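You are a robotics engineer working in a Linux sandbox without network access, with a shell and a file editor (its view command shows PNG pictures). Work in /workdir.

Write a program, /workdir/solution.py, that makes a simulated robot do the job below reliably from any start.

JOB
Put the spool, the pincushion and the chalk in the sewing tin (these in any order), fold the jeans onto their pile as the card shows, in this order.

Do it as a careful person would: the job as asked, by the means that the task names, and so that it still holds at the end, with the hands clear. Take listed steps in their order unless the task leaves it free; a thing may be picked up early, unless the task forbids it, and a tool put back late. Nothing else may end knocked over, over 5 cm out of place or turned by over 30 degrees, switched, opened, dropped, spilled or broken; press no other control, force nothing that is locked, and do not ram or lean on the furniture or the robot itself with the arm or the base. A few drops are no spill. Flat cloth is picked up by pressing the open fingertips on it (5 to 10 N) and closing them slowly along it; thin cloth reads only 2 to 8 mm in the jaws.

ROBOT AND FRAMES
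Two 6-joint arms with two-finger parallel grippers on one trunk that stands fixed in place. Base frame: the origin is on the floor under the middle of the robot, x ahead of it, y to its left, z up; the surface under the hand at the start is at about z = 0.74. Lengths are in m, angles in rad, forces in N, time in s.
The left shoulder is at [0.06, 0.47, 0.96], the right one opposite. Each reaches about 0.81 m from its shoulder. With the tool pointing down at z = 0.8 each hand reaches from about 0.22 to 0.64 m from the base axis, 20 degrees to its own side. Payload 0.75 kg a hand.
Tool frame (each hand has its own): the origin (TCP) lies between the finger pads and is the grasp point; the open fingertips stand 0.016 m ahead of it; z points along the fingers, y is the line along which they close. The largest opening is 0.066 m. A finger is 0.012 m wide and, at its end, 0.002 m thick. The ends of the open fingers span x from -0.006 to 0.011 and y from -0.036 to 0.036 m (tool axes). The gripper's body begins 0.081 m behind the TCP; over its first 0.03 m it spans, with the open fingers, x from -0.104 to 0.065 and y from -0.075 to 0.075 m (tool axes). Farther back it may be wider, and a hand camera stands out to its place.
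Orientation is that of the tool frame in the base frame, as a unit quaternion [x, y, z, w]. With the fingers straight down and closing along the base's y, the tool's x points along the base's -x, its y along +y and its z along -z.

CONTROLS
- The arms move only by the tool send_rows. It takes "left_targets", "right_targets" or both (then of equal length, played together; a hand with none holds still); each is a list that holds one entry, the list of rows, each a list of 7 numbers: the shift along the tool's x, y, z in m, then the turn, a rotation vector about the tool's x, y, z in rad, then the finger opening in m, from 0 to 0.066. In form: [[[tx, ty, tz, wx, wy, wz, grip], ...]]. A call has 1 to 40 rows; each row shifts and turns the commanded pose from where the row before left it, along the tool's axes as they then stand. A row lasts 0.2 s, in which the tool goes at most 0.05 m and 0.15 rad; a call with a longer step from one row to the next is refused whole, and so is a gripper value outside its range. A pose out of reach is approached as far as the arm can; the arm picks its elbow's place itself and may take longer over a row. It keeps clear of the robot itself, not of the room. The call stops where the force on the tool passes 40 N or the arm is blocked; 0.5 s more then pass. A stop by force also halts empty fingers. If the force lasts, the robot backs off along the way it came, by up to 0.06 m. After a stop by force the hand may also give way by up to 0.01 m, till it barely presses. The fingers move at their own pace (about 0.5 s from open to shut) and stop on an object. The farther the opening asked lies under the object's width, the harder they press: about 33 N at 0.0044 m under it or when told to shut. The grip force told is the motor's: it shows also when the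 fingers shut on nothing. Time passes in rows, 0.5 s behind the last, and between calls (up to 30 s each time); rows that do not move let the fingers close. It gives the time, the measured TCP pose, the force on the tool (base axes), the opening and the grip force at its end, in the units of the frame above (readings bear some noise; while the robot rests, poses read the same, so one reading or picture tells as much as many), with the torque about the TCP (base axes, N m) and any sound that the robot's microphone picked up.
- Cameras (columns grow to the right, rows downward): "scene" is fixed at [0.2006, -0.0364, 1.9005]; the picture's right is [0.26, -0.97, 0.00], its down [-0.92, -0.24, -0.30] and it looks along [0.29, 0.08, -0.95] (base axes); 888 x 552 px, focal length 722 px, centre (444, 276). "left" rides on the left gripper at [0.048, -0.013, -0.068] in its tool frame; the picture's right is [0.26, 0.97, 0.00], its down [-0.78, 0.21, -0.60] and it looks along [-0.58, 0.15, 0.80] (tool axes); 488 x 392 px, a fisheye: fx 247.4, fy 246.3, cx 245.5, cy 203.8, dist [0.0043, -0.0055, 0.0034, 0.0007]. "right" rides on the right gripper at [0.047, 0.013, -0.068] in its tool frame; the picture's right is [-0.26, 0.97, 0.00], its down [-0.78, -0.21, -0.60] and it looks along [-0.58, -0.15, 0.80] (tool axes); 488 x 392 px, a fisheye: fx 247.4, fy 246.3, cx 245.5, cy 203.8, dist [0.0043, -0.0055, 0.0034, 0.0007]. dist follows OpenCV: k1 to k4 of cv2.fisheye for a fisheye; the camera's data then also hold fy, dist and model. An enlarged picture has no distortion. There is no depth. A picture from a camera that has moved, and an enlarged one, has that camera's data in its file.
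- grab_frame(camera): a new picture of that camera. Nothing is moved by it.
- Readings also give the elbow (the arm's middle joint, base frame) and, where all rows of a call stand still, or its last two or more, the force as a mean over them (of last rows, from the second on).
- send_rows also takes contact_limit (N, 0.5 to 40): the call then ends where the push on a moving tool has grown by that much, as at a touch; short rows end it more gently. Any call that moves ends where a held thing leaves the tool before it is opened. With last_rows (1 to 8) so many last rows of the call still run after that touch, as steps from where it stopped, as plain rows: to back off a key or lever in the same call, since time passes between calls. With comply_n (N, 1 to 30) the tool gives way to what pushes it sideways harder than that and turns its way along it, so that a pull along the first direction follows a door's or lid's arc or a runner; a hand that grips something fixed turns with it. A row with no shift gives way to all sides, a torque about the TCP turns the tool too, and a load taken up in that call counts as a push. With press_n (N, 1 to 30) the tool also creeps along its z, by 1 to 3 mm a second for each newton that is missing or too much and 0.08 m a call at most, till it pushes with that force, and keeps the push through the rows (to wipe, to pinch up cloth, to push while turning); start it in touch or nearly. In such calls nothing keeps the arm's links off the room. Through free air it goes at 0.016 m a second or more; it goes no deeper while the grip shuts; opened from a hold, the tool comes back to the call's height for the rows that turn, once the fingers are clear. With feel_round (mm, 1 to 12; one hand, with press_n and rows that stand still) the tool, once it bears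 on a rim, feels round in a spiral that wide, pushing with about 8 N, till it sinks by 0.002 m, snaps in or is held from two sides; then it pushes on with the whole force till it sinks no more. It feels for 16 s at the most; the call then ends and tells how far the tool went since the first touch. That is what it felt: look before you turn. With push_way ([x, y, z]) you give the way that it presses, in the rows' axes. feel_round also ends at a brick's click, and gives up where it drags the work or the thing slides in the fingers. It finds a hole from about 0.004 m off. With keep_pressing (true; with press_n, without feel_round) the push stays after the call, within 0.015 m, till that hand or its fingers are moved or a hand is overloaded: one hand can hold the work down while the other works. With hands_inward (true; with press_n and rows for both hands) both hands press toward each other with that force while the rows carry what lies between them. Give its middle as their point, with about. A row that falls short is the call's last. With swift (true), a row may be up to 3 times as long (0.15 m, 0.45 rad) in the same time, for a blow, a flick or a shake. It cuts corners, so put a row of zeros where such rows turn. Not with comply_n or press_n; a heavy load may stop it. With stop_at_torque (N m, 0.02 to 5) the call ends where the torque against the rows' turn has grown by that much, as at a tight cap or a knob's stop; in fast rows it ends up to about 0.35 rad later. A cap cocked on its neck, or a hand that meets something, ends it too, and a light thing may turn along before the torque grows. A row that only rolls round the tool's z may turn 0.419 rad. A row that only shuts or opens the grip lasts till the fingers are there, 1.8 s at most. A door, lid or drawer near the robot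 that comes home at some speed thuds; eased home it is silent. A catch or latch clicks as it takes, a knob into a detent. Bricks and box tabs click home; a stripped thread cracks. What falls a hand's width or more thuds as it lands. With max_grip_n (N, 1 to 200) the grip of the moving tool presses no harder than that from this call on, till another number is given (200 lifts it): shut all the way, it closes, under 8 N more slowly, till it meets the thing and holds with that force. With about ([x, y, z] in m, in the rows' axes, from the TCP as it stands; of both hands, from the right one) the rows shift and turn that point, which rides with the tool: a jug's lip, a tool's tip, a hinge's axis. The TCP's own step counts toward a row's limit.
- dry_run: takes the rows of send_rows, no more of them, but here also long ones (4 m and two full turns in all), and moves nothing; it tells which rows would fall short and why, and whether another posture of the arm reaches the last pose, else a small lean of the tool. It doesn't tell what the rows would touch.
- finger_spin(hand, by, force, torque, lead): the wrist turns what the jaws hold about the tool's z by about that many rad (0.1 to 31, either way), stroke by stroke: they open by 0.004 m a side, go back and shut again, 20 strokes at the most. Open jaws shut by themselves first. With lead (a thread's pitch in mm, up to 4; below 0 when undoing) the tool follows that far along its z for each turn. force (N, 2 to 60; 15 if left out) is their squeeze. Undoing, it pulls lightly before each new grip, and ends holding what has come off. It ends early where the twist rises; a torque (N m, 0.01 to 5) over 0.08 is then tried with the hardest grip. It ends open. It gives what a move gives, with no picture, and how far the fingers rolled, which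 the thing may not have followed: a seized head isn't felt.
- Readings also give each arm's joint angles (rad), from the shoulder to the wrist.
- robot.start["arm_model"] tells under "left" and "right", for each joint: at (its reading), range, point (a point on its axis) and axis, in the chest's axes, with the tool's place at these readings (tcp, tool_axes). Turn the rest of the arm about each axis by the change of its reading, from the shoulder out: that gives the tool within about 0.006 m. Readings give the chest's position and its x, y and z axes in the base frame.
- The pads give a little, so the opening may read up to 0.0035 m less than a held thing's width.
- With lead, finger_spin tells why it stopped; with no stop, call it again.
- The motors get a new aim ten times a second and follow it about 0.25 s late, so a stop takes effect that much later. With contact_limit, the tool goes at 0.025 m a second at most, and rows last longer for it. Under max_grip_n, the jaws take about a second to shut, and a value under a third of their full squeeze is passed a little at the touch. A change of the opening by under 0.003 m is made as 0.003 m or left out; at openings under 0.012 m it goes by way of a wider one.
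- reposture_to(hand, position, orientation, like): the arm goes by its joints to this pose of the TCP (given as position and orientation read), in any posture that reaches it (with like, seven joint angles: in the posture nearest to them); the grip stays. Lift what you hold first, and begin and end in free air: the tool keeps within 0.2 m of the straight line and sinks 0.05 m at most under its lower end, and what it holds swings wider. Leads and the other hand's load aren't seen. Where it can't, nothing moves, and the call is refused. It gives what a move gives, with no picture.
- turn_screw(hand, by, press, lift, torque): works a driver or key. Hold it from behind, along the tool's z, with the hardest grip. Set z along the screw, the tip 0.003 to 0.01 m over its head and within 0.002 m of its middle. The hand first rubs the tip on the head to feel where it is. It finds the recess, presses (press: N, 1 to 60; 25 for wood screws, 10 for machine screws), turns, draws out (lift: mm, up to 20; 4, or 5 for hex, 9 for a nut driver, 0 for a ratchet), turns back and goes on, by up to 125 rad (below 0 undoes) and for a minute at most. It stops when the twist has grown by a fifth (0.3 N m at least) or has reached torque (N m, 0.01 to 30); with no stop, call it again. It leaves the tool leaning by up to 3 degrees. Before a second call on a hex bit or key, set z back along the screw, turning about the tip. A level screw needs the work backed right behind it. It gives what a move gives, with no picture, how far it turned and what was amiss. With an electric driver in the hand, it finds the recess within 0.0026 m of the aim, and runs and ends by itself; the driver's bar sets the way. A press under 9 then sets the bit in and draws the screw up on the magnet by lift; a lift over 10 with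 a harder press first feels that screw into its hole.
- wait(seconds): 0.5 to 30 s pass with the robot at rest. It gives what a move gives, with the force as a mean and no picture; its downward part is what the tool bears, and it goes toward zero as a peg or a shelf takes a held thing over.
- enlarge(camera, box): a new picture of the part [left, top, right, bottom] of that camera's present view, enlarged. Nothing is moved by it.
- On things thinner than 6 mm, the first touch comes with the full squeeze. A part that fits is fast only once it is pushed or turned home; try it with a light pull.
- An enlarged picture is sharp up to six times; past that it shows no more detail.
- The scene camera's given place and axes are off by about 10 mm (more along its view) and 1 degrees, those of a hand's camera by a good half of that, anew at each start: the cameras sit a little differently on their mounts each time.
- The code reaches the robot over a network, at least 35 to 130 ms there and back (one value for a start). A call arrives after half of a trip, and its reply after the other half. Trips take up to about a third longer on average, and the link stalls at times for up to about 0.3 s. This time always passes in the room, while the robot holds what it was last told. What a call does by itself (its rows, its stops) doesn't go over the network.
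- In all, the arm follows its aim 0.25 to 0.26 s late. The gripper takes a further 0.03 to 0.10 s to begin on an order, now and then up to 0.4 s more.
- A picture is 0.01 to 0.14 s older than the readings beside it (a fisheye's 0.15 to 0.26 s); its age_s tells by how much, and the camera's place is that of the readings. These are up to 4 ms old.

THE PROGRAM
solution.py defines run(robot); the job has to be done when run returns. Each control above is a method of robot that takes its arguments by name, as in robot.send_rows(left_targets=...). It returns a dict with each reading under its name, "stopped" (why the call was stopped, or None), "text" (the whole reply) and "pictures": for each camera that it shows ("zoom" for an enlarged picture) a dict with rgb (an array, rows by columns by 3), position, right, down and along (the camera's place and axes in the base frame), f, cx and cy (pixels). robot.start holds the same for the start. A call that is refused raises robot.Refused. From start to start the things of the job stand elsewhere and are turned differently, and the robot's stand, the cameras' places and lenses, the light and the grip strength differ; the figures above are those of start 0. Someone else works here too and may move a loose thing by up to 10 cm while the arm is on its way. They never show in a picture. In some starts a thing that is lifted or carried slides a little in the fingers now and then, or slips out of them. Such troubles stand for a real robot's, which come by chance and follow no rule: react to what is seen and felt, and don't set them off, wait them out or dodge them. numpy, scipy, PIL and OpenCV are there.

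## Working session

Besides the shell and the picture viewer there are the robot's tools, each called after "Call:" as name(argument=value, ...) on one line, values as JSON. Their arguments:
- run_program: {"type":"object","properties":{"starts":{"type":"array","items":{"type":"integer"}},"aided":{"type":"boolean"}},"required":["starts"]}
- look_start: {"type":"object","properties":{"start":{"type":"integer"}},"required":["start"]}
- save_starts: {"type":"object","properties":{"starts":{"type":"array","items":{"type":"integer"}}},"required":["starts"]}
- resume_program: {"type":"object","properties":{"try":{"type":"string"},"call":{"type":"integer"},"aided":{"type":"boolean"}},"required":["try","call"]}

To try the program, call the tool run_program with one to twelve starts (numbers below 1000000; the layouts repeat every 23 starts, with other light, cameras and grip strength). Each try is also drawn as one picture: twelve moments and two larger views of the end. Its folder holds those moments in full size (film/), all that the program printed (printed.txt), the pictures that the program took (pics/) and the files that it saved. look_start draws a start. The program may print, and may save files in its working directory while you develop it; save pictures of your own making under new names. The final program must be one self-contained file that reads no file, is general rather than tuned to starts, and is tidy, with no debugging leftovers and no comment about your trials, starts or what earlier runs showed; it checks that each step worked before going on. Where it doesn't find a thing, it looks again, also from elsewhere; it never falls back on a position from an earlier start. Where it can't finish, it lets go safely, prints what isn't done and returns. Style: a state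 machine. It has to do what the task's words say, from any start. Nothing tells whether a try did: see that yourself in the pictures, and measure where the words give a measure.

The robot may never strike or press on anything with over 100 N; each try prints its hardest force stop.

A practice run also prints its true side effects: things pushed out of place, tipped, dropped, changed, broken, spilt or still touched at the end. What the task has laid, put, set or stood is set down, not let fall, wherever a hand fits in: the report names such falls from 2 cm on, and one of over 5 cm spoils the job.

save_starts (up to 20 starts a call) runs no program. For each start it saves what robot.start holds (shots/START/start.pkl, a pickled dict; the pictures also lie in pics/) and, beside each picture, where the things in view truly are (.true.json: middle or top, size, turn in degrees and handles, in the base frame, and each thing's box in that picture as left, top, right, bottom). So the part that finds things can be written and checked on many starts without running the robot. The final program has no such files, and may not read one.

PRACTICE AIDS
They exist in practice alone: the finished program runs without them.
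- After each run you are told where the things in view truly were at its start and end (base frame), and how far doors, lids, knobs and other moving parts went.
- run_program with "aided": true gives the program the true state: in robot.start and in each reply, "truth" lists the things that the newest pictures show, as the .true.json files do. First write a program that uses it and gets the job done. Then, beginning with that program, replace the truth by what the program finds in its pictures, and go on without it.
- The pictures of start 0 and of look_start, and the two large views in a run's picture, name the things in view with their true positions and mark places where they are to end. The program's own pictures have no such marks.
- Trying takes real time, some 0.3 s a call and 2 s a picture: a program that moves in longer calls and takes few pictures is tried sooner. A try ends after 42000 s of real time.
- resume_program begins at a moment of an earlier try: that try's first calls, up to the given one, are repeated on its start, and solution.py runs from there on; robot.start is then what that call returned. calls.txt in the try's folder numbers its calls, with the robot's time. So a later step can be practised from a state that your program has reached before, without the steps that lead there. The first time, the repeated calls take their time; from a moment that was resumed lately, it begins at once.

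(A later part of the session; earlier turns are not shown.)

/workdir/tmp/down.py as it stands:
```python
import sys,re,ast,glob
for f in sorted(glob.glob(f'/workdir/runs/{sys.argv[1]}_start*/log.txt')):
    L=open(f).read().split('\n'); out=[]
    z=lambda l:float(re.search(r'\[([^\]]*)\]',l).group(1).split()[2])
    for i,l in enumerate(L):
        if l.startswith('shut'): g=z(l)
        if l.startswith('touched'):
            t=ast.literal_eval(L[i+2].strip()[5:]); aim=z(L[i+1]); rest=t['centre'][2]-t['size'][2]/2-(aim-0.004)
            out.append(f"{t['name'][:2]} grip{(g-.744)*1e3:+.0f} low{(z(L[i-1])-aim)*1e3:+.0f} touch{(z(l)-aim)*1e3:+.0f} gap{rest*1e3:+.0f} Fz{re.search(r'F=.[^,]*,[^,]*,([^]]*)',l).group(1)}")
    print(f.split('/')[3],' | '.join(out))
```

```bash
cd /workdir && python3 tmp/down.py 015; python3 tmp/land.py 015; for s in 7 13; do grep -B3 -A2 '^      !' runs/015_start$s/log.txt | cut -c1-220; echo; done; grep -h '^END' runs/015_start*/log.txt | sed -e "s/'[^']*': 1[,}]//g" | cut -c1-260
```

```text
015_start12 sp grip-3 low+11 touch-0 gap+3 Fz 8.1 | ch grip-2 low+11 touch+0 gap+2 Fz 4.0 | pi grip-3 low+14 touch+1 gap+3 Fz 9.7 | pi grip-3 low+12 touch-0 gap+3 Fz 9.1
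015_start13 ch grip-3 low+8 touch+0 gap+3 Fz 13.5 | sp grip+7 low+7 touch-1 gap-7 Fz 10.3 | pi grip-3 low+12 touch+6 gap+3 Fz 8.1 | pi grip-1 low+8 touch-1 gap+1 Fz 8.7
015_start15 sp grip-4 low+13 touch-2 gap+4 Fz 7.6 | ch grip-4 low+9 touch+0 gap+4 Fz 5.5 | pi grip-1 low+5 touch-0 gap+1 Fz 9.6 | pi grip-2 low+11 touch+1 gap+2 Fz 6.9
015_start17 sp grip-5 low+11 touch+1 gap+5 Fz 5.7 | ch grip+0 low+11 touch+1 gap-0 Fz 3.4 | pi grip-1 low+9 touch+1 gap+1 Fz 8.7 | pi grip-6 low+10 touch+2 gap+6 Fz 4.1
015_start18 sp grip+4 low+12 touch-2 gap-4 Fz 8.0 | ch grip-0 low+7 touch+4 gap+0 Fz 6.5 | pi grip+1 low+9 touch+1 gap-1 Fz 8.6 | pi grip-5 low+11 touch+3 gap+5 Fz 5.3
015_start2 sp grip+1 low+12 touch+0 gap-1 Fz 5.8 | ch grip-0 low+11 touch+10 gap+0 Fz 8.3 | ch grip-0 low+10 touch+10 gap+0 Fz 9.2 | pi grip-3 low+14 touch+0 gap+3 Fz 9.1 | pi grip-0 low+9 touch+2 gap+0 Fz 7.8
015_start21 sp grip+1 low+8 touch-1 gap-1 Fz 7.0 | ch grip-0 low+11 touch-2 gap+0 Fz 8.1 | pi grip+1 low+12 touch+0 gap-1 Fz 10.0 | pi grip+4 low+9 touch+0 gap-3 Fz 8.3
015_start4 ch grip-1 low+11 touch-0 gap+1 Fz 7.7 | sp grip-2 low+9 touch-1 gap+2 Fz 5.4 | pi grip-0 low+6 touch+2 gap+0 Fz 8.3 | pi grip+2 low+11 touch+0 gap-2 Fz 7.1
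015_start5 sp grip-2 low+10 touch-3 gap+2 Fz 9.3 | ch grip-5 low+12 touch-1 gap+5 Fz 7.3 | pi grip-2 low+14 touch+0 gap+2 Fz 8.3 | pi grip-2 low+8 touch-1 gap+2 Fz 9.8
015_start6 ch grip+1 low+7 touch-1 gap-1 Fz 5.4 | sp grip-3 low+6 touch-0 gap+3 Fz 10.4 | pi grip-7 low+11 touch+2 gap+7 Fz 9.0 | pi grip-1 low+13 touch+2 gap+1 Fz 9.3
015_start7 sp grip-7 low+11 touch-0 gap+7 Fz 6.3 | ch grip-0 low+10 touch-1 gap+0 Fz 5.0 | pi grip-3 low+12 touch+5 gap+3 Fz 7.1 | pi grip-1 low+11 touch+4 gap+1 Fz 8.8
015_start9 ch grip-0 low+12 touch+0 gap+0 Fz 11.2 | sp grip+1 low+10 touch-1 gap-1 Fz 8.8 | pi grip-4 low+7 touch+1 gap+4 Fz 9.5 | pi grip-5 low+10 touch+1 gap+5 Fz 6.5
start12  size [237.3 170.2] held [79.1 -5.1] tail [0. 0.] down [ 0.2 -0.1] | shift waist [-7.  -8.7] hem [-13.    1.5] mid [-9 -3] | ptrue [-2.7 -8.4] 2.2 box [ -1.  -1. 242. 186.] top 59 51
start13  size [234. 174.] held [77.2 -4.9] tail [0. 0.] down [ 2.6 -2.7] | shift waist [12.   1.7] hem [11.  7.] mid [11  7] | ptrue [3.2 0.5] 3.5 box [  0.   -0.2 244.  180.4] top 56 47
start15  size [234.8 185.8] held [73.7 -5. ] tail [0. 0.] down [ 3.2 -2.4] | shift waist [7.3 9. ] hem [9.5 3. ] mid [9 7] | ptrue [5.4 3.5] 2.8 box [ -2.   1. 240. 186.] top 53 46
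start17  size [240.9 182. ] held [79.6 -1.5] tail [0. 0.] down [ 3.7 -3. ] | shift waist [-0.3 -9.7] hem [-9.5  9.5] mid [ 0 -1] | ptrue [ 4.5 -7.9] 0.7 box [  0.   3. 248. 186.] top 54 45
start18  size [236.4 177.4] held [75.9  0.3] tail [0. 0.] down [ 2.6 -4.1] | shift waist [-6.3 -7.3] hem [-12.5   5.5] mid [-10  -1] | ptrue [-6.4 -5.9] 1.8 box [ -2.   0. 244. 184.] top 57 50
start2   size [230.7 185.9] held [73.1 -2. ] tail [0. 0.] down [-0.2 -2.1] | shift waist [7.  0.3] hem [-3.   4.5] mid [1 3] | ptrue [3.2 0.2] 3.8 box [ -3.   2. 238. 184.] top 53 46
start21  size [233.9 170.7] held [72.6 -1.5] tail [0. 0.] down [-0.7 -1.9] | shift waist [-2.  9.] hem [-9.5 18. ] mid [-7 14] | ptrue [-5. -1.] 3.6 box [ -2.8  -1.  238.4 186. ] top 58 50
start4   size [232.4 190.8] held [77.8 -8.4] tail [0. 0.] down [ 2.  -0.1] | shift waist [-1. -1.] hem [-3. 10.] mid [-1  2] | ptrue [-0.9 -2.2] 3.1 box [ -1.   1. 238. 186.] top 52 46
start5   size [242.6 190.9] held [79.8 -2. ] tail [0. 0.] down [ 3.6 -0.1] | shift waist [ 25. -10.] hem [ 0.5 -0.5] mid [ 7 -3] | ptrue [-4.6 -6.7] 1.7 box [ 15.    1.1 274.  189.9] top 55 40
start6   size [235.5 189.4] held [76.   2.9] tail [0. 0.] down [-0.3 -0.6] | shift waist [9.7 6. ] hem [-2.5 12.5] mid [ 5 10] | ptrue [ 4.2 -0.5] 1.0 box [  0.   4. 244. 192.] top 54 45
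start7   size [232. 190.] held [73.3 -3.9] tail [0. 0.] down [ 3.8 -1.9] | shift waist [-0.3 -0.7] hem [-8.  13.5] mid [-4  7] | ptrue [ 0.9 -1. ] 0.6 box [ -3.   2. 242. 192.] top 53 44
start9   size [238. 176.] held [76.5 -4.8] tail [0. 0.] down [ 4.5 -2.1] | shift waist [10.  -5.3] hem [6.5 2.5] mid [9 2] | ptrue [ 3.5 -3.4] 2.7 box [  4.    0.2 252.  184.3] top 57 50
mean [ 4.5 -1.4 -2.8  7.2  0.9  3.7  0.4 -2.7] sd [8.7 6.6 7.9 5.3 7.  5.2 4.  3.6]
== fold_waist pincushion t=200
near      t=202.0/552 l [0.3422 0.3185 0.7517] z=[-0.03 -0.4  -0.92] F=[1.4, -0.1, 2.5] w=0.055 g=0.0
press     t=203.4/553 l [0.3429 0.3194 0.7498] z=[-0.03 -0.4  -0.91] F=[0.5, -0.9, 8.4] w=0.0543 g=0.0
      ! stopped in row 7 (left hand): the force on the tool passed its limit at 49 N (the readings are from after the stop); the commanded pose is now the mea ['stopped in row 7 (left hand): the force on the tool passed 
pinch     t=205.2/578 l [0.3391 0.3055 0.7427] z=[-0.02 -0.41 -0.91] F=[-0.9, 0.9, 5.8] w=0.0101 g=10.0
   held [(array([0.3413, 0.2944]), 0)]

shut      t=41.4/55 l [0.6388 0.3591 0.7429] z=[ 0.04 -0.02 -1.  ] F=[9.3, -1.7, 0.3] w=0.0313 g=11.0
   saw chalk [0.636 0.359] yaw 159 g 0.740 fit 0.89 shape 0 err [ 9. -7.] dyaw -1 true z 0.75 tilt 0
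== stow_thing chalk t=41
      ! stopped in row 6 (left hand): the held thing left the tool; the commanded pose is now the measured one ['stopped in row 6 (left hand): the held thing left the tool; the commanded pose is now the measured one']
carried   t=44.1/57 l [0.5629 0.3748 0.8242] z=[ 0.05 -0.01 -1.  ] F=[-2.4, 0.5, 0.3] w=0.0 g=0.0
   saw chalk [0.61  0.365] yaw 163 g 0.740 fit 0.87 shape 0 err [ 8. -5.] dyaw 0 true z 0.75 tilt 0
--
== fold_waist pincushion t=209
near      t=210.8/535 l [0.3631 0.2773 0.7533] z=[ 0.   -0.41 -0.91] F=[1.3, -0.1, 2.5] w=0.0545 g=0.1
press     t=212.2/541 l [0.3639 0.2775 0.7501] z=[ 0.   -0.41 -0.91] F=[-1.7, 3.3, 14.1] w=0.0542 g=0.1
      ! stopped in row 7 (left hand): the force on the tool passed its limit at 53 N (the readings are from after the stop); the commanded pose is now the mea ['stopped in row 7 (left hand): the force on the tool passed 
pinch     t=214.1/570 l [0.365  0.2579 0.745 ] z=[ 0.01 -0.42 -0.91] F=[0.1, -2.0, 6.1] w=0.007 g=21.2
   held [(array([0.3641, 0.2525]), 0)]

END [] { 'get all three things into the tin': 4, 'take hold of the spool': 3,      'take hold of the pincushion': 2,      'see both ends of the jeans': 2,     
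END [] { 'get all three things into the tin': 4, 'take hold of the chalk': 4, 'bring the chalk over the tin': 2,      'take hold of the pincushion': 2,      'see both ends of the jeans': 2,     
END [] { 'get all three things into the tin': 4,    'take hold of the chalk': 2,   'take hold of the pincushion': 3,  'bring the pincushion over the tin': 2,     'see both ends of the jeans': 2,     
END [] { 'get all three things into the tin': 4,       'take hold of the pincushion': 2,      'see both ends of the jeans': 2,     
END [] { 'get all three things into the tin': 4,       'take hold of the pincushion': 3, 'pass the pincushion to the left hand': 2,      'see both ends of the jeans': 2,     
END [] { 'get all three things into the tin': 4,     'bring the chalk over the tin': 2, 'put the chalk in the tin': 2, 'take hold of the pincushion': 2,      'see both ends of the jeans': 2,     
END [] { 'get all three things into the tin': 4,       'take hold of the pincushion': 2,      'see both ends of the jeans': 2,     
END [] { 'get all three things into the tin': 4,       'take hold of the pincushion': 2,      'see both ends of the jeans': 2,     
END ['jeans'] { 'get all three things into the tin': 4,       'take hold of the pincushion': 2,      'see both ends of the jeans': 2,     
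END [] { 'get all three things into the tin': 4,       'take hold of the pincushion': 2,      'see both ends of the jeans': 2,     
END [] { 'get all three things into the tin': 4,    'take hold of the chalk': 2,   'take hold of the pincushion': 4,      'see both ends of the jeans': 2,     
END [] { 'get all three things into the tin': 4,       'take hold of the pincushion': 2,      'see both ends of the jeans': 2,     
```

```bash
cd /workdir && for s in 9 21 5; do grep -h '^   pat\|^pat\|^final' runs/015_start$s/log.txt | cut -c1-170; echo; done; python3 tmp/see.py 3 590 "015/9,21,5:finalz,pattedz,finals"
```

```text
final     JEANS [[-40, -59, 79], [-70, -60, 70], [129, -27, 83], [115, -36, 96], [126, 79, 76], [14, -8, 67]] top 0.842 open 0.23
   pat (0.1, -0.015) 48 11 [-0.9, 0.7, 12.8]
pat       JEANS [[-39, -59, 79], [-69, -61, 70], [131, -28, 78], [117, -41, 88], [128, 78, 76], [15, -8, 66]] top 0.834 open 0.23
   pat (0.1, 0.03) 46 9 [-0.9, -0.5, 13.7]
pat       JEANS [[-39, -59, 79], [-69, -61, 70], [131, -27, 77], [117, -40, 89], [128, 79, 75], [15, -8, 66]] top 0.834 open 0.23
   pat (0.1, 0.07) 48 1 [-1.7, 0.8, 12.7]
pat       JEANS [[-39, -59, 79], [-69, -61, 71], [131, -26, 78], [118, -38, 90], [129, 82, 67], [15, -8, 66]] top 0.835 open 0.23
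   pat (-0.1, 0.06) 49 18 [0.1, -0.1, 4.5]
pat       JEANS [[-39, -59, 79], [-69, -61, 71], [131, -26, 78], [117, -38, 90], [129, 82, 67], [15, -8, 66]] top 0.834 open 0.23
   pat (-0.1, 0.0) 49 12 [0.3, -0.6, 5.1]
pat       JEANS [[-39, -59, 79], [-69, -61, 70], [131, -27, 78], [117, -38, 90], [128, 83, 68], [14, -8, 66]] top 0.834 open 0.24
   pat (-0.1, -0.06) 48 5 [-0.9, 0.1, 12.0]
pat       JEANS [[-39, -60, 77], [-70, -64, 66], [129, -28, 78], [115, -40, 90], [125, 81, 69], [13, -9, 65]] top 0.833 open 0.23
   pat (0.0, 0.0) 44 9 [-3.6, 0.6, 16.6]
pat       JEANS [[-39, -60, 78], [-70, -64, 67], [129, -28, 78], [114, -41, 89], [126, 80, 68], [13, -9, 65]] top 0.833 open 0.24
patted    JEANS [[-39, -60, 78], [-70, -64, 67], [129, -28, 78], [114, -41, 89], [126, 80, 68], [13, -9, 65]] top 0.833 open 0.24

final     JEANS [[-68, -44, 79], [-92, -58, 73], [110, -26, 78], [96, -29, 94], [108, 85, 72], [-8, -2, 66]] top 0.842 open 0.23
   pat (0.1, -0.015) 42 12 [-0.5, -0.2, 13.6]
pat       JEANS [[-66, -44, 78], [-90, -58, 72], [111, -27, 74], [98, -31, 88], [109, 86, 72], [-7, -2, 66]] top 0.836 open 0.23
   pat (0.1, 0.03) 47 10 [-1.0, 0.3, 14.9]
pat       JEANS [[-66, -44, 78], [-90, -58, 72], [112, -26, 74], [98, -30, 89], [110, 87, 71], [-7, -2, 66]] top 0.836 open 0.23
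   pat (0.1, 0.07) 45 2 [-1.3, 0.6, 12.6]
pat       JEANS [[-66, -44, 79], [-90, -58, 72], [112, -26, 74], [100, -27, 90], [110, 92, 65], [-6, -2, 66]] top 0.837 open 0.23
   pat (-0.1, 0.06) 49 9 [-0.7, 1.6, 7.7]
pat       JEANS [[-67, -45, 79], [-90, -59, 73], [112, -26, 74], [98, -27, 91], [109, 92, 66], [-7, -2, 66]] top 0.837 open 0.23
   pat (-0.1, 0.0) 48 13 [1.2, 0.9, 5.6]
pat       JEANS [[-67, -45, 78], [-90, -59, 72], [111, -26, 74], [97, -27, 91], [108, 92, 66], [-7, -2, 66]] top 0.837 open 0.24
   pat (-0.1, -0.06) 50 18 [0.7, -0.6, 4.2]
pat       JEANS [[-68, -46, 77], [-92, -63, 69], [111, -26, 74], [96, -28, 91], [109, 91, 67], [-7, -2, 65]] top 0.837 open 0.24
   pat (0.0, 0.0) 48 11 [-2.4, 0.3, 17.2]
pat       JEANS [[-67, -46, 77], [-92, -63, 69], [111, -26, 74], [96, -28, 90], [109, 91, 67], [-7, -2, 65]] top 0.837 open 0.24
patted    JEANS [[-67, -46, 77], [-92, -63, 69], [111, -26, 74], [96, -28, 90], [109, 91, 67], [-7, -2, 65]] top 0.837 open 0.24

final     JEANS [[-58, -57, 76], [-85, -60, 73], [144, -37, 58], [139, -26, 83], [144, 82, 50], [12, -8, 65]] top 0.832 open 0.24
   pat (0.1, -0.015) 45 9 [-1.3, -0.4, 14.6]
pat       JEANS [[-56, -58, 76], [-84, -61, 73], [145, -38, 51], [141, -26, 77], [144, 83, 45], [14, -8, 65]] top 0.831 open 0.25
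   pat (0.1, 0.03) 42 8 [-3.9, -1.1, 15.5]
pat       JEANS [[-56, -58, 76], [-84, -60, 73], [145, -38, 49], [142, -25, 76], [145, 83, 44], [14, -8, 65]] top 0.831 open 0.25
   pat (0.1, 0.07) 42 1 [-4.0, -2.0, 17.0]
pat       JEANS [[-56, -58, 76], [-83, -60, 74], [145, -38, 49], [144, -23, 74], [142, 83, 35], [14, -8, 65]] top 0.831 open 0.25
   pat (-0.1, 0.06) 50 12 [1.3, 0.5, 3.9]
pat       JEANS [[-56, -58, 76], [-83, -60, 74], [145, -38, 49], [144, -23, 74], [142, 83, 35], [14, -8, 65]] top 0.831 open 0.25
   pat (-0.1, 0.0) 50 12 [0.4, 0.4, 3.9]
pat       JEANS [[-56, -58, 76], [-83, -60, 74], [145, -38, 49], [144, -23, 74], [142, 83, 35], [14, -8, 65]] top 0.831 open 0.25
   pat (-0.1, -0.06) 47 9 [0.6, 0.1, 2.6]
pat       JEANS [[-56, -58, 76], [-83, -60, 74], [145, -38, 49], [144, -23, 74], [142, 83, 35], [14, -8, 65]] top 0.831 open 0.25
   pat (0.0, 0.0) 48 10 [-3.9, -0.5, 17.6]
pat       JEANS [[-56, -58, 76], [-84, -60, 73], [145, -38, 48], [144, -23, 74], [142, 83, 34], [14, -8, 65]] top 0.831 open 0.25
patted    JEANS [[-56, -58, 76], [-84, -60, 73], [145, -38, 49], [144, -23, 74], [142, 83, 34], [14, -8, 65]] top 0.831 open 0.25
```

View /workdir/tmp/t.png

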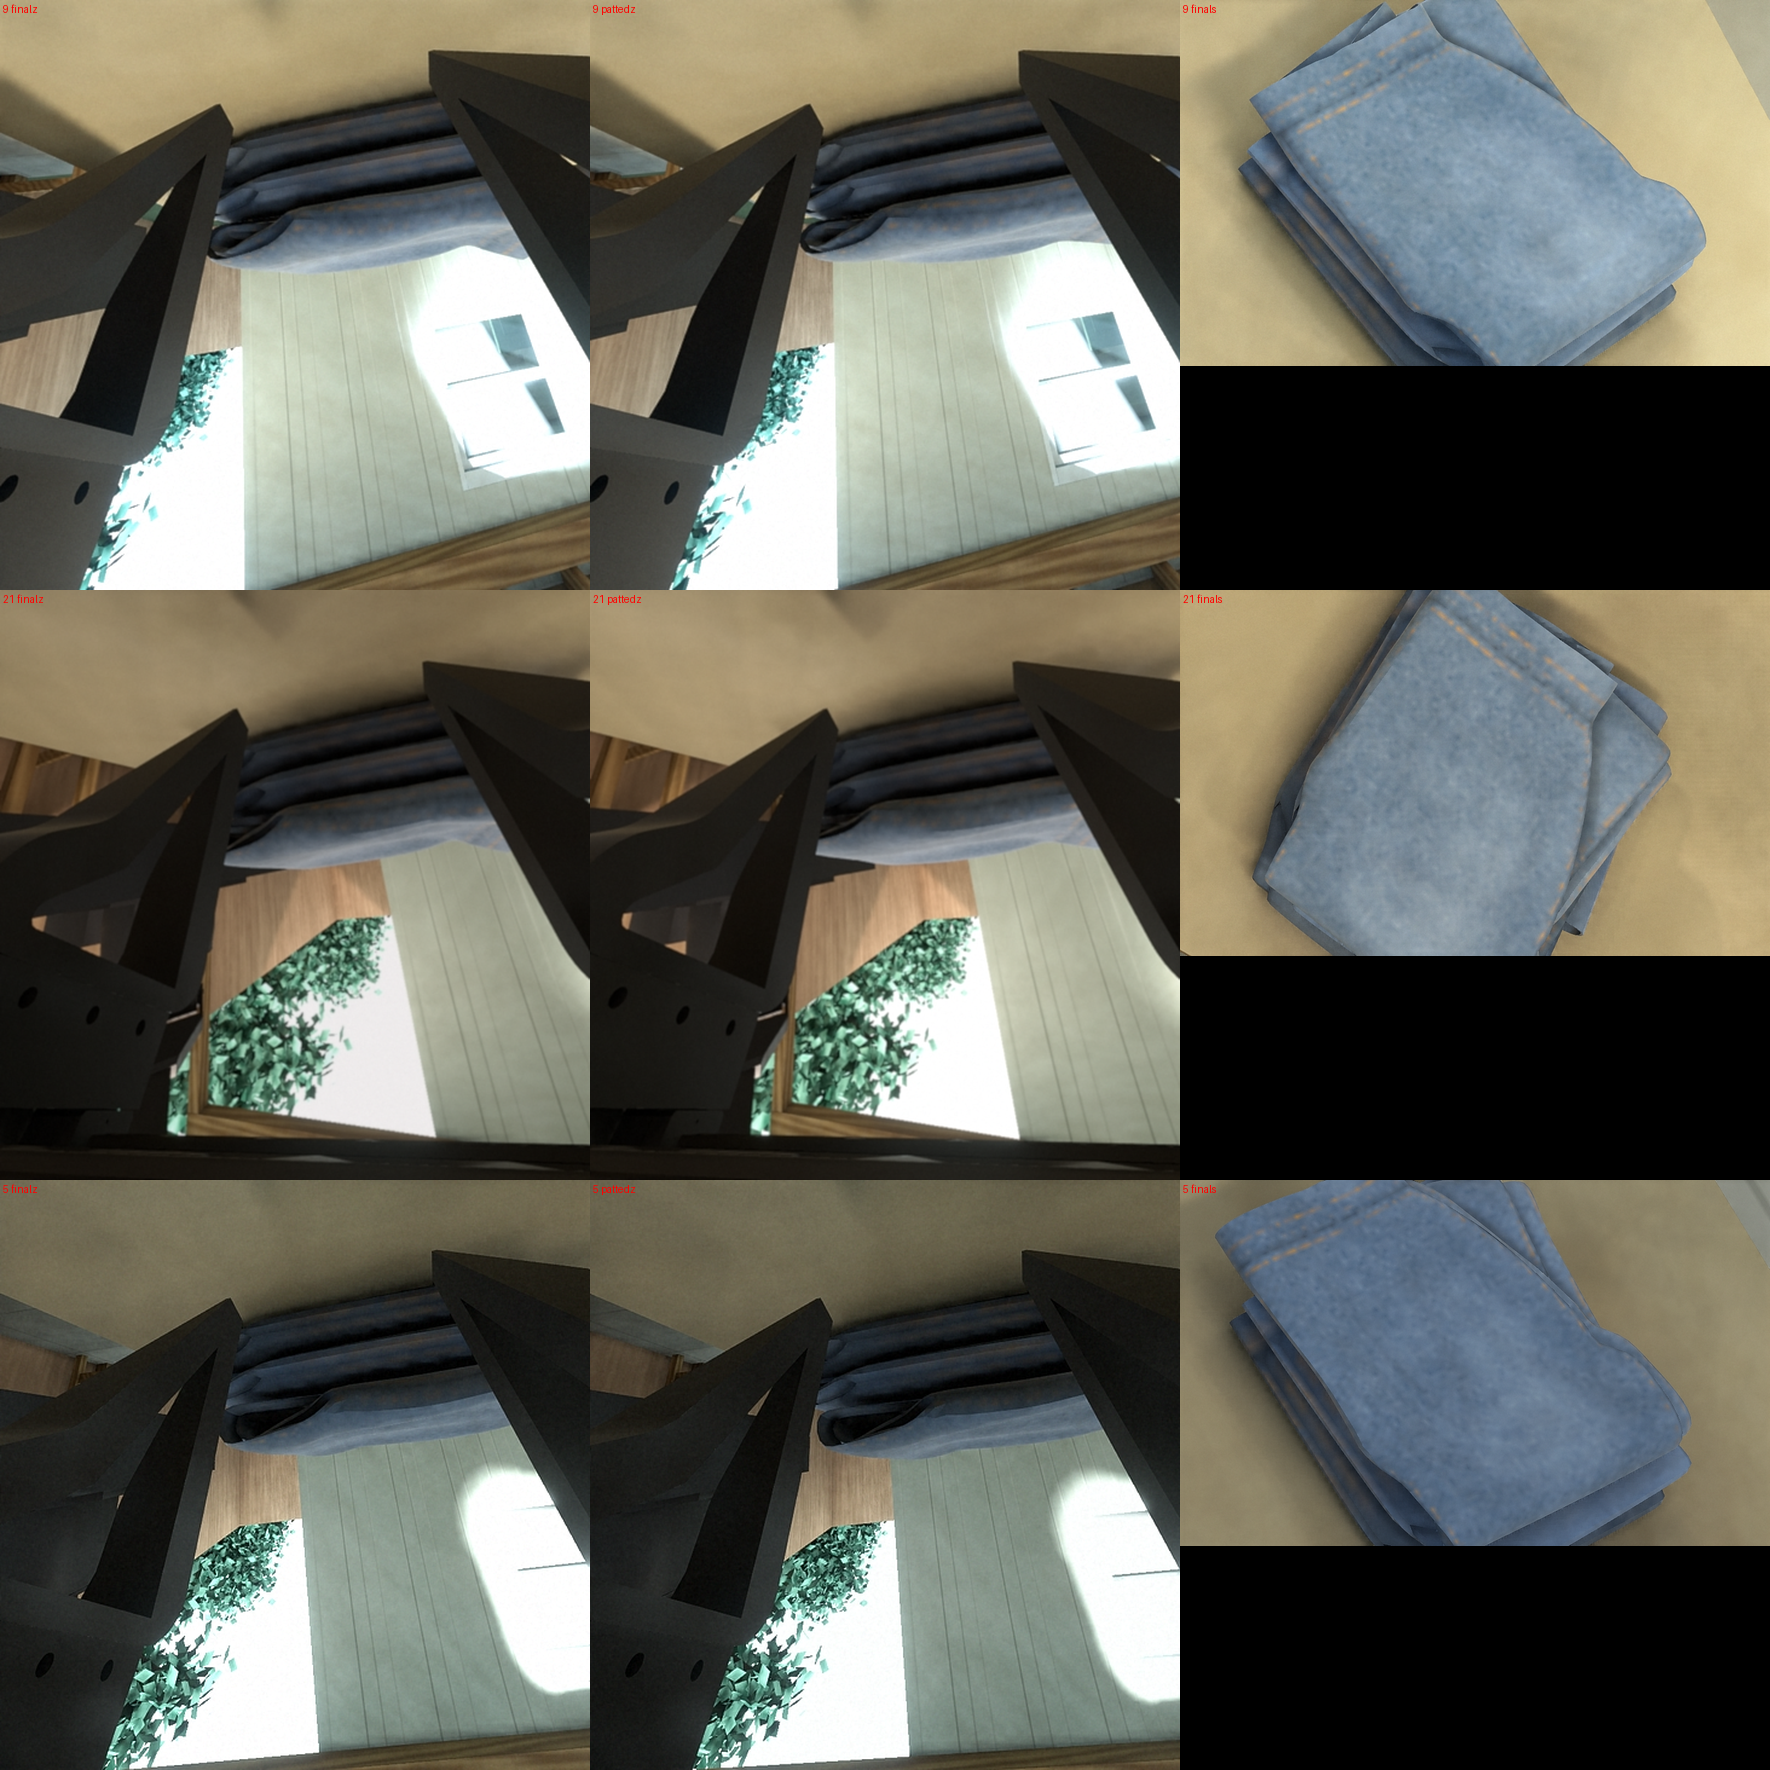

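```bash
cd /workdir; sed -n '/== fold_waist/,/^final/p' runs/015_start5/log.txt | cut -c1-200; for r in 014 015; do for d in runs/${r}_start*; do echo -n "${d#runs/} "; awk '/== take_bundle/{f=1} f&&/^(pinch|Blift|Bover|Bdown) +t/{match($0,/w=[0-9.]+/); printf "%s %s  ", $1, substr($0,RSTART+2,RLENGTH-2)} f&&/^Bover +JEANS/{sub(/.*JEANS/,""); sub(/top.*/,""); j=$0} END{print j}' $d/log.txt; done; done
```

```text
== fold_waist pincushion t=182
near      t=183.9/504 l [0.3642 0.3304 0.7496] z=[-0.01 -0.41 -0.91] F=[0.0, -0.3, 5.7] w=0.055 g=0.1
press     t=185.2/505 l [0.3652 0.3307 0.7493] z=[-0.   -0.41 -0.91] F=[-2.4, 2.2, 15.4] w=0.0543 g=0.2
pinch     t=187.6/540 l [0.3677 0.3061 0.7439] z=[ 0.01 -0.41 -0.91] F=[-1.7, 3.6, 13.5] w=0.0076 g=31.3
   held [(array([0.3654, 0.3057]), 0)]
Wlift     t=188.8/562 l [0.368  0.2854 0.8172] z=[ 0.02 -0.41 -0.91] F=[-0.5, 0.2, -6.1] w=0.0051 g=22.8
   room 0.0687163384713781 tilt 24.0
   end False expected [ 0.3149 -0.0852] found (array([-0.0096,  0.01  ]), np.float64(-3.5), np.float64(0.14))
Wtop      t=190.7/600 l [0.3641 0.2407 0.9111] z=[-0.01 -0.   -1.  ] F=[-5.2, 4.1, -1.6] w=0.0044 g=20.9
   pull 0.035
Wdown     t=193.9/654 l [0.052  0.0242 0.7752] z=[ 0.04 -0.05 -1.  ] F=[-5.3, 8.8, 2.9] w=0.0044 g=21.0
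   aim [0.05   0.0209]
open      t=195.2/676 l [ 0.3768 -0.048   0.7755] z=[ 0.04 -0.06 -1.  ] F=[0.7, -0.5, 0.3] w=0.0324 g=0.0
== measure_bundle pincushion t=197
   bundle [ 0.0118 -0.0047] 3.0 [0.2426 0.1909]
bundle    JEANS [[-61, -53, 24], [-83, -63, 21], [126, -26, 34], [106, -16, 48], [120, 91, 21], [5, -5, 15]] top 0.795 open 0.25
== measure_pile pincushion t=206
   pile [ 0.4016 -0.4167] 8.3 [0.2502 0.1882] ('true', array([-0.0046, -0.0067]), 1.7)
== take_bundle pincushion t=214
near      t=217.0/737 r [ 0.3471 -0.0794  0.7555] z=[-0.04  0.54 -0.84] F=[-2.5, -2.6, 4.6] w=0.063 g=0.2
press     t=218.4/758 r [ 0.3487 -0.0783  0.756 ] z=[-0.03  0.55 -0.84] F=[-6.9, -8.4, 10.1] w=0.0628 g=0.1
pinch     t=220.8/810 r [ 0.3557 -0.0463  0.7488] z=[-0.02  0.56 -0.83] F=[-3.3, -7.0, 13.6] w=0.014 g=31.4
   held [(array([ 0.3471, -0.0518]), 0)]
   held in bundle [ 0.0798 -0.002 ] tip [0.0748 0.0069] tail moved [0. 0.]
Blift     t=223.9/885 r [ 0.3376 -0.0186  1.0261] z=[ 0.04  0.05 -1.  ] F=[6.1, 9.6, -0.3] w=0.012 g=23.8
== lay_bundle pincushion t=224
Bover     t=228.1/972 r [-0.1112  0.0118  1.0223] z=[-0.01 -0.02 -1.  ] F=[5.3, 0.8, 0.6] w=0.0113 g=22.0
Bover     JEANS [[-131, -51, 134], [-121, -55, 104], [-113, -13, 322], [-124, -8, 312], [-87, 96, 302], [-117, 0, 194]] top 1.062 open 0.07
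Bdown     t=231.3/1048 r [ 0.0834 -0.0021  0.815 ] z=[-0.01  0.   -1.  ] F=[-7.2, -0.1, 3.1] w=0.0113 g=22.4
   aim 0.08527113374254897 -0.0020453644108568677
open      t=232.1/1065 r [ 0.484  -0.4077  0.8158] z=[-0.  0. -1.] F=[7.8, 2.1, -2.5] w=0.0322 g=0.1
== check_pile pincushion t=234
   final box [0.015  0.0011] [0.274  0.1899] overhang 0.032000000000000334
final     JEANS [[-58, -57, 76], [-85, -60, 73], [144, -37, 58], [139, -26, 83], [144, 82, 50], [12, -8, 65]] top 0.832 open 0.24
014_start0 pinch 0.0148  Bover 0.0129  Bdown 0.0133   [[-130, -29, 151], [-119, -49, 122], [-112, -12, 327], [-118, -6, 316], [-89, 102, 315], [-111, 7, 204]] 
014_start1 pinch 0.0142  Bover 0.0119  Bdown 0.0122   [[-125, -28, 154], [-104, -42, 112], [-106, -4, 327], [-117, -18, 322], [-100, 96, 322], [-110, 9, 203]] 
014_start10 pinch 0.0144  Bover 0.0126  Bdown 0.013   [[-130, -41, 155], [-119, -51, 123], [-119, -9, 329], [-127, -16, 321], [-110, 96, 321], [-118, 4, 206]] 
014_start11 pinch 0.0143  Bover 0.0121  Bdown 0.0121   [[-127, -39, 137], [-113, -53, 106], [-107, -5, 322], [-119, -7, 317], [-84, 102, 314], [-113, 14, 199]] 
014_start14 pinch 0.0154  Bover 0.0132  Bdown 0.0137   [[-122, -45, 160], [-104, -64, 125], [-112, -19, 318], [-118, -11, 309], [-111, 96, 303], [-107, -4, 199]] 
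014_start16 pinch 0.0146  Bover 0.0133  Bdown 0.0133   [[-124, -52, 163], [-102, -58, 128], [-109, -10, 327], [-115, -6, 318], [-108, 107, 312], [-108, 1, 206]] 
014_start20 pinch 0.014  Bover 0.0126  Bdown 0.0127   [[-118, -55, 147], [-111, -65, 123], [-107, -9, 320], [-114, -18, 312], [-89, 94, 309], [-109, 3, 197]] 
014_start22 pinch 0.0137  Bover 0.0111  Bdown 0.0112   [[-114, -38, 147], [-100, -46, 108], [-98, -5, 320], [-107, -9, 315], [-85, 105, 308], [-101, 10, 195]] 
014_start3 pinch 0.0134  Bover 0.0104  Bdown 0.0106   [[-122, -19, 145], [-99, -34, 104], [-107, 1, 319], [-114, -8, 324], [-82, 92, 318], [-107, 12, 197]] 
014_start7 pinch 0.0156  Bover 0.0131  Bdown 0.0133   [[-123, -67, 143], [-104, -40, 120], [-112, -13, 321], [-123, -16, 317], [-104, 97, 318], [-111, 7, 201]] 
014_start8 pinch 0.0142  Bover 0.0122  Bdown 0.0125   [[-124, -58, 130], [-115, -64, 110], [-106, -18, 319], [-115, -14, 307], [-81, 95, 304], [-108, 2, 194]] 
014_start9 
015_start12 pinch 0.0149  Blift 0.0128  Bover 0.0124  Bdown 0.0126   [[-132, -46, 137], [-121, -52, 109], [-113, -17, 319], [-124, -22, 309], [-97, 87, 306], [-118, -3, 192]] 
015_start13 pinch 0.0149  Blift 0.0133  Bover 0.0133  Bdown 0.0135   [[-122, -52, 147], [-111, -59, 119], [-111, -6, 317], [-117, -17, 311], [-106, 97, 304], [-112, 1, 197]] 
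015_start15 pinch 0.0132  Blift 0.0123  Bover 0.012  Bdown 0.0123   [[-128, -43, 140], [-120, -58, 109], [-112, -8, 318], [-119, -1, 308], [-85, 104, 297], [-115, 6, 194]] 
015_start17 pinch 0.0149  Blift 0.0132  Bover 0.0127  Bdown 0.0132   [[-120, -57, 147], [-110, -65, 120], [-112, -10, 306], [-122, -15, 298], [-106, 98, 298], [-109, 2, 192]] 
015_start18 pinch 0.0146  Blift 0.0127  Bover 0.0125  Bdown 0.0127   [[-137, -41, 138], [-127, -47, 107], [-118, -9, 321], [-130, -14, 312], [-114, 96, 309], [-125, 3, 194]] 
015_start2 pinch 0.0155  Blift 0.0139  Bover 0.0133  Bdown 0.0136   [[-130, -56, 144], [-115, -75, 123], [-114, -8, 325], [-125, -9, 312], [-105, 104, 312], [-114, 4, 200]] 
015_start21 pinch 0.0144  Blift 0.013  Bover 0.0127  Bdown 0.0129   [[-139, -40, 135], [-127, -51, 109], [-118, -11, 317], [-128, -14, 310], [-117, 95, 309], [-122, 5, 193]] 
015_start4 pinch 0.0148  Blift 0.0131  Bover 0.0127  Bdown 0.0128   [[-121, -69, 142], [-110, -78, 113], [-115, -21, 317], [-120, -13, 312], [-86, 93, 305], [-112, 0, 197]] 
015_start5 pinch 0.014  Blift 0.012  Bover 0.0113  Bdown 0.0113   [[-131, -51, 134], [-121, -55, 104], [-113, -13, 322], [-124, -8, 312], [-87, 96, 302], [-117, 0, 194]] 
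015_start6 pinch 0.0148  Blift 0.0135  Bover 0.0133  Bdown 0.0135   [[-123, -53, 143], [-113, -65, 112], [-111, -14, 318], [-119, -8, 309], [-110, 103, 310], [-110, 6, 196]] 
015_start7 pinch 0.015  Blift 0.0131  Bover 0.0129  Bdown 0.0131   [[-143, -71, 148], [-123, -46, 123], [-117, 1, 319], [-125, -18, 313], [-105, 97, 315], [-118, 10, 201]] 
015_start9 pinch 0.0139  Blift 0.0126  Bover 0.0126  Bdown 0.0129   [[-129, -55, 155], [-113, -55, 122], [-112, -12, 330], [-122, -21, 319], [-105, 90, 318], [-115, -1, 204]] 
```

```bash
cd /workdir && python3 tmp/see.py 4 440 "015/5,4,12:bundlez,Bover,finals,pile#6"
```

```text
(no output)
```

View /workdir/tmp/t.png

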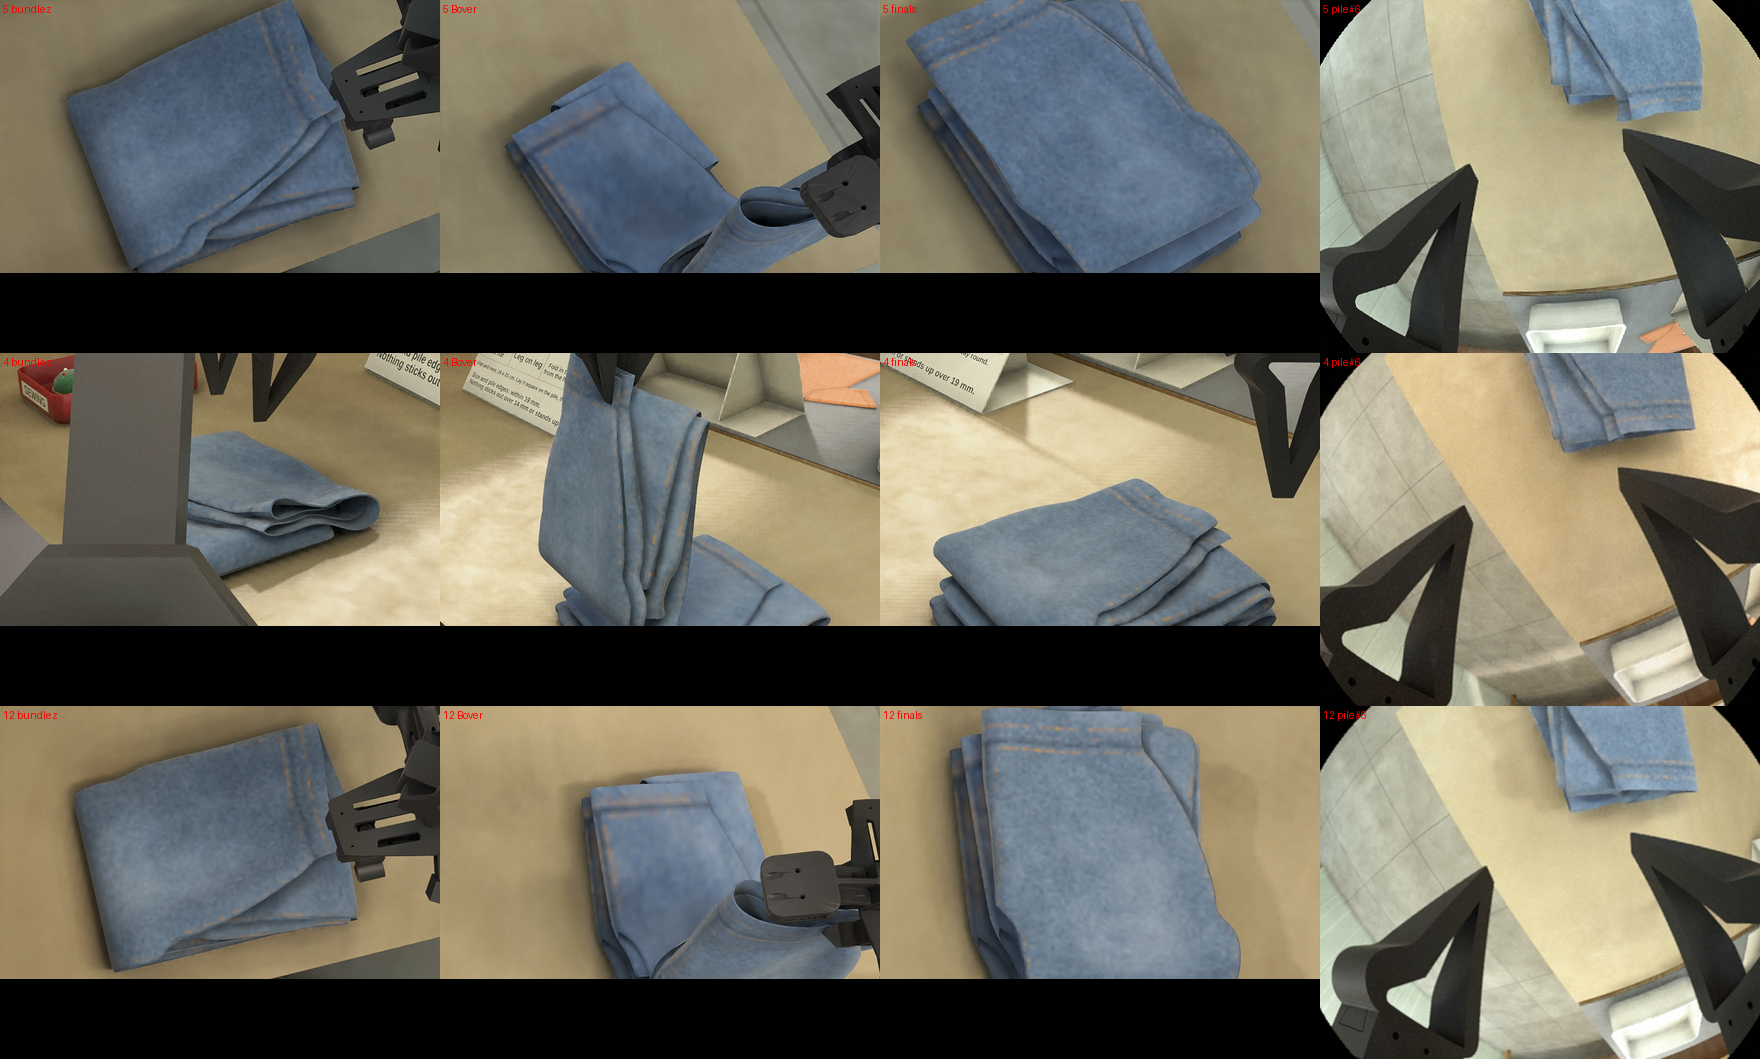

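```bash
cd /workdir && grep -n ' 22[6-9]\.\| 23[0-5]\.' runs/015_start5/calls.txt | cut -c1-150 | head -20; grep -n ' 30[6-9]\.\| 31[0-5]\.' runs/014_start3/calls.txt | cut -c1-150 | head; head -3 runs/015_start5/calls.txt | cut -c1-200
cat > tmp/drag.py <<'E'
import sys,re,ast,glob,numpy as np
for f in sorted(g for r in sys.argv[1:] for g in glob.glob(f'/workdir/runs/{r}_start*/log.txt')):
    T=open(f).read()
    try:
        J=lambda tag:np.array(ast.literal_eval(re.findall(rf'^{tag} +JEANS (\[\[.*\]\])',T,re.M)[-1]))
        L=lambda c,k:(c[2:5,k].mean()-c[:2,k].mean())
        z=lambda tag:float(re.findall(rf'^{tag} +t.* r \[(.*?)\]',T,re.M)[-1].split()[2])*1000-792
        print(f.split('/')[3].ljust(12),f"table {L(J('bundle'),0):.0f} hang {L(J('Bover'),2)-L(J('bundle'),0):+.0f} final {L(J('final'),0)-L(J('bundle'),0):+.0f}  z down {z('Bdown'):.0f} open {z('open'):.0f}", 'waist x', J('bundle')[2:5,0], 'hem', J('bundle')[:2,0])
    except Exception as e: pass
E
python3 tmp/drag.py 014 015
```

```text
184:184 228.1 s send_rows
185:185 228.1 s enlarge
186:186 231.3 s send_rows
187:187 232.1 s send_rows
188:188 233.9 s send_rows
255:255 308.2 s send_rows
256:256 308.4 s enlarge
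257:257 311.6 s send_rows
258:258 312.9 s send_rows
259:259 314.7 s send_rows
1 0.8 s send_rows
2 3.6 s send_rows
3 3.7 s grab_frame
014_start0   table 168 hang +15 final +8  z down 24 open 24 waist x [112  99 108] hem [-36 -87]
014_start1   table 172 hang +19 final +8  z down 23 open 26 waist x [121 107 115] hem [-32 -83]
014_start10  table 174 hang +10 final +8  z down 22 open 23 waist x [119 104 113] hem [-48 -77]
014_start11  table 176 hang +20 final +15  z down 27 open 27 waist x [116  97 111] hem [-57 -80]
014_start14  table 150 hang +18 final +10  z down 22 open 26 waist x [114  99 108] hem [-19 -67]
014_start16  table 156 hang +18 final +14  z down 23 open 25 waist x [110  98 104] hem [-22 -81]
014_start20  table 158 hang +21 final +17  z down 22 open 24 waist x [125 110 122] hem [-16 -61]
014_start22  table 175 hang +12 final +6  z down 23 open 23 waist x [117 104 111] hem [-46 -83]
014_start3   table 182 hang +14 final +7  z down 26 open 28 waist x [120 111 118] hem [-35 -96]
014_start7   table 176 hang +11 final +3  z down 26 open 25 waist x [117 105 114] hem [-54 -75]
014_start8   table 183 hang +7 final +4  z down 24 open 26 waist x [118  99 111] hem [-66 -81]
015_start12  table 179 hang +10 final +6  z down 22 open 26 waist x [124 105 117] hem [-54 -73]
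015_start13  table 174 hang +4 final +1  z down 23 open 26 waist x [112  98 105] hem [-55 -83]
015_start15  table 181 hang +2 final -2  z down 24 open 24 waist x [112  98 107] hem [-59 -92]
015_start17  table 152 hang +16 final +9  z down 21 open 24 waist x [112  94 106] hem [-34 -61]
015_start18  table 182 hang +10 final +6  z down 23 open 23 waist x [121 103 111] hem [-59 -81]
015_start2   table 168 hang +15 final +10  z down 21 open 24 waist x [113  92 107] hem [-51 -77]
015_start21  table 177 hang +13 final +8  z down 23 open 23 waist x [116  96 108] hem [-60 -81]
015_start4   table 176 hang +8 final +2  z down 24 open 22 waist x [114 106 115] hem [-54 -75]
015_start5   table 189 hang +4 final +25  z down 23 open 24 waist x [126 106 120] hem [-61 -83]
015_start6   table 164 hang +21 final +12  z down 22 open 23 waist x [112  94 109] hem [-38 -79]
015_start7   table 170 hang +10 final +8  z down 22 open 24 waist x [114 101 107] hem [-56 -70]
015_start9   table 175 hang +9 final +4  z down 24 open 25 waist x [123 105 112] hem [-47 -76]
```

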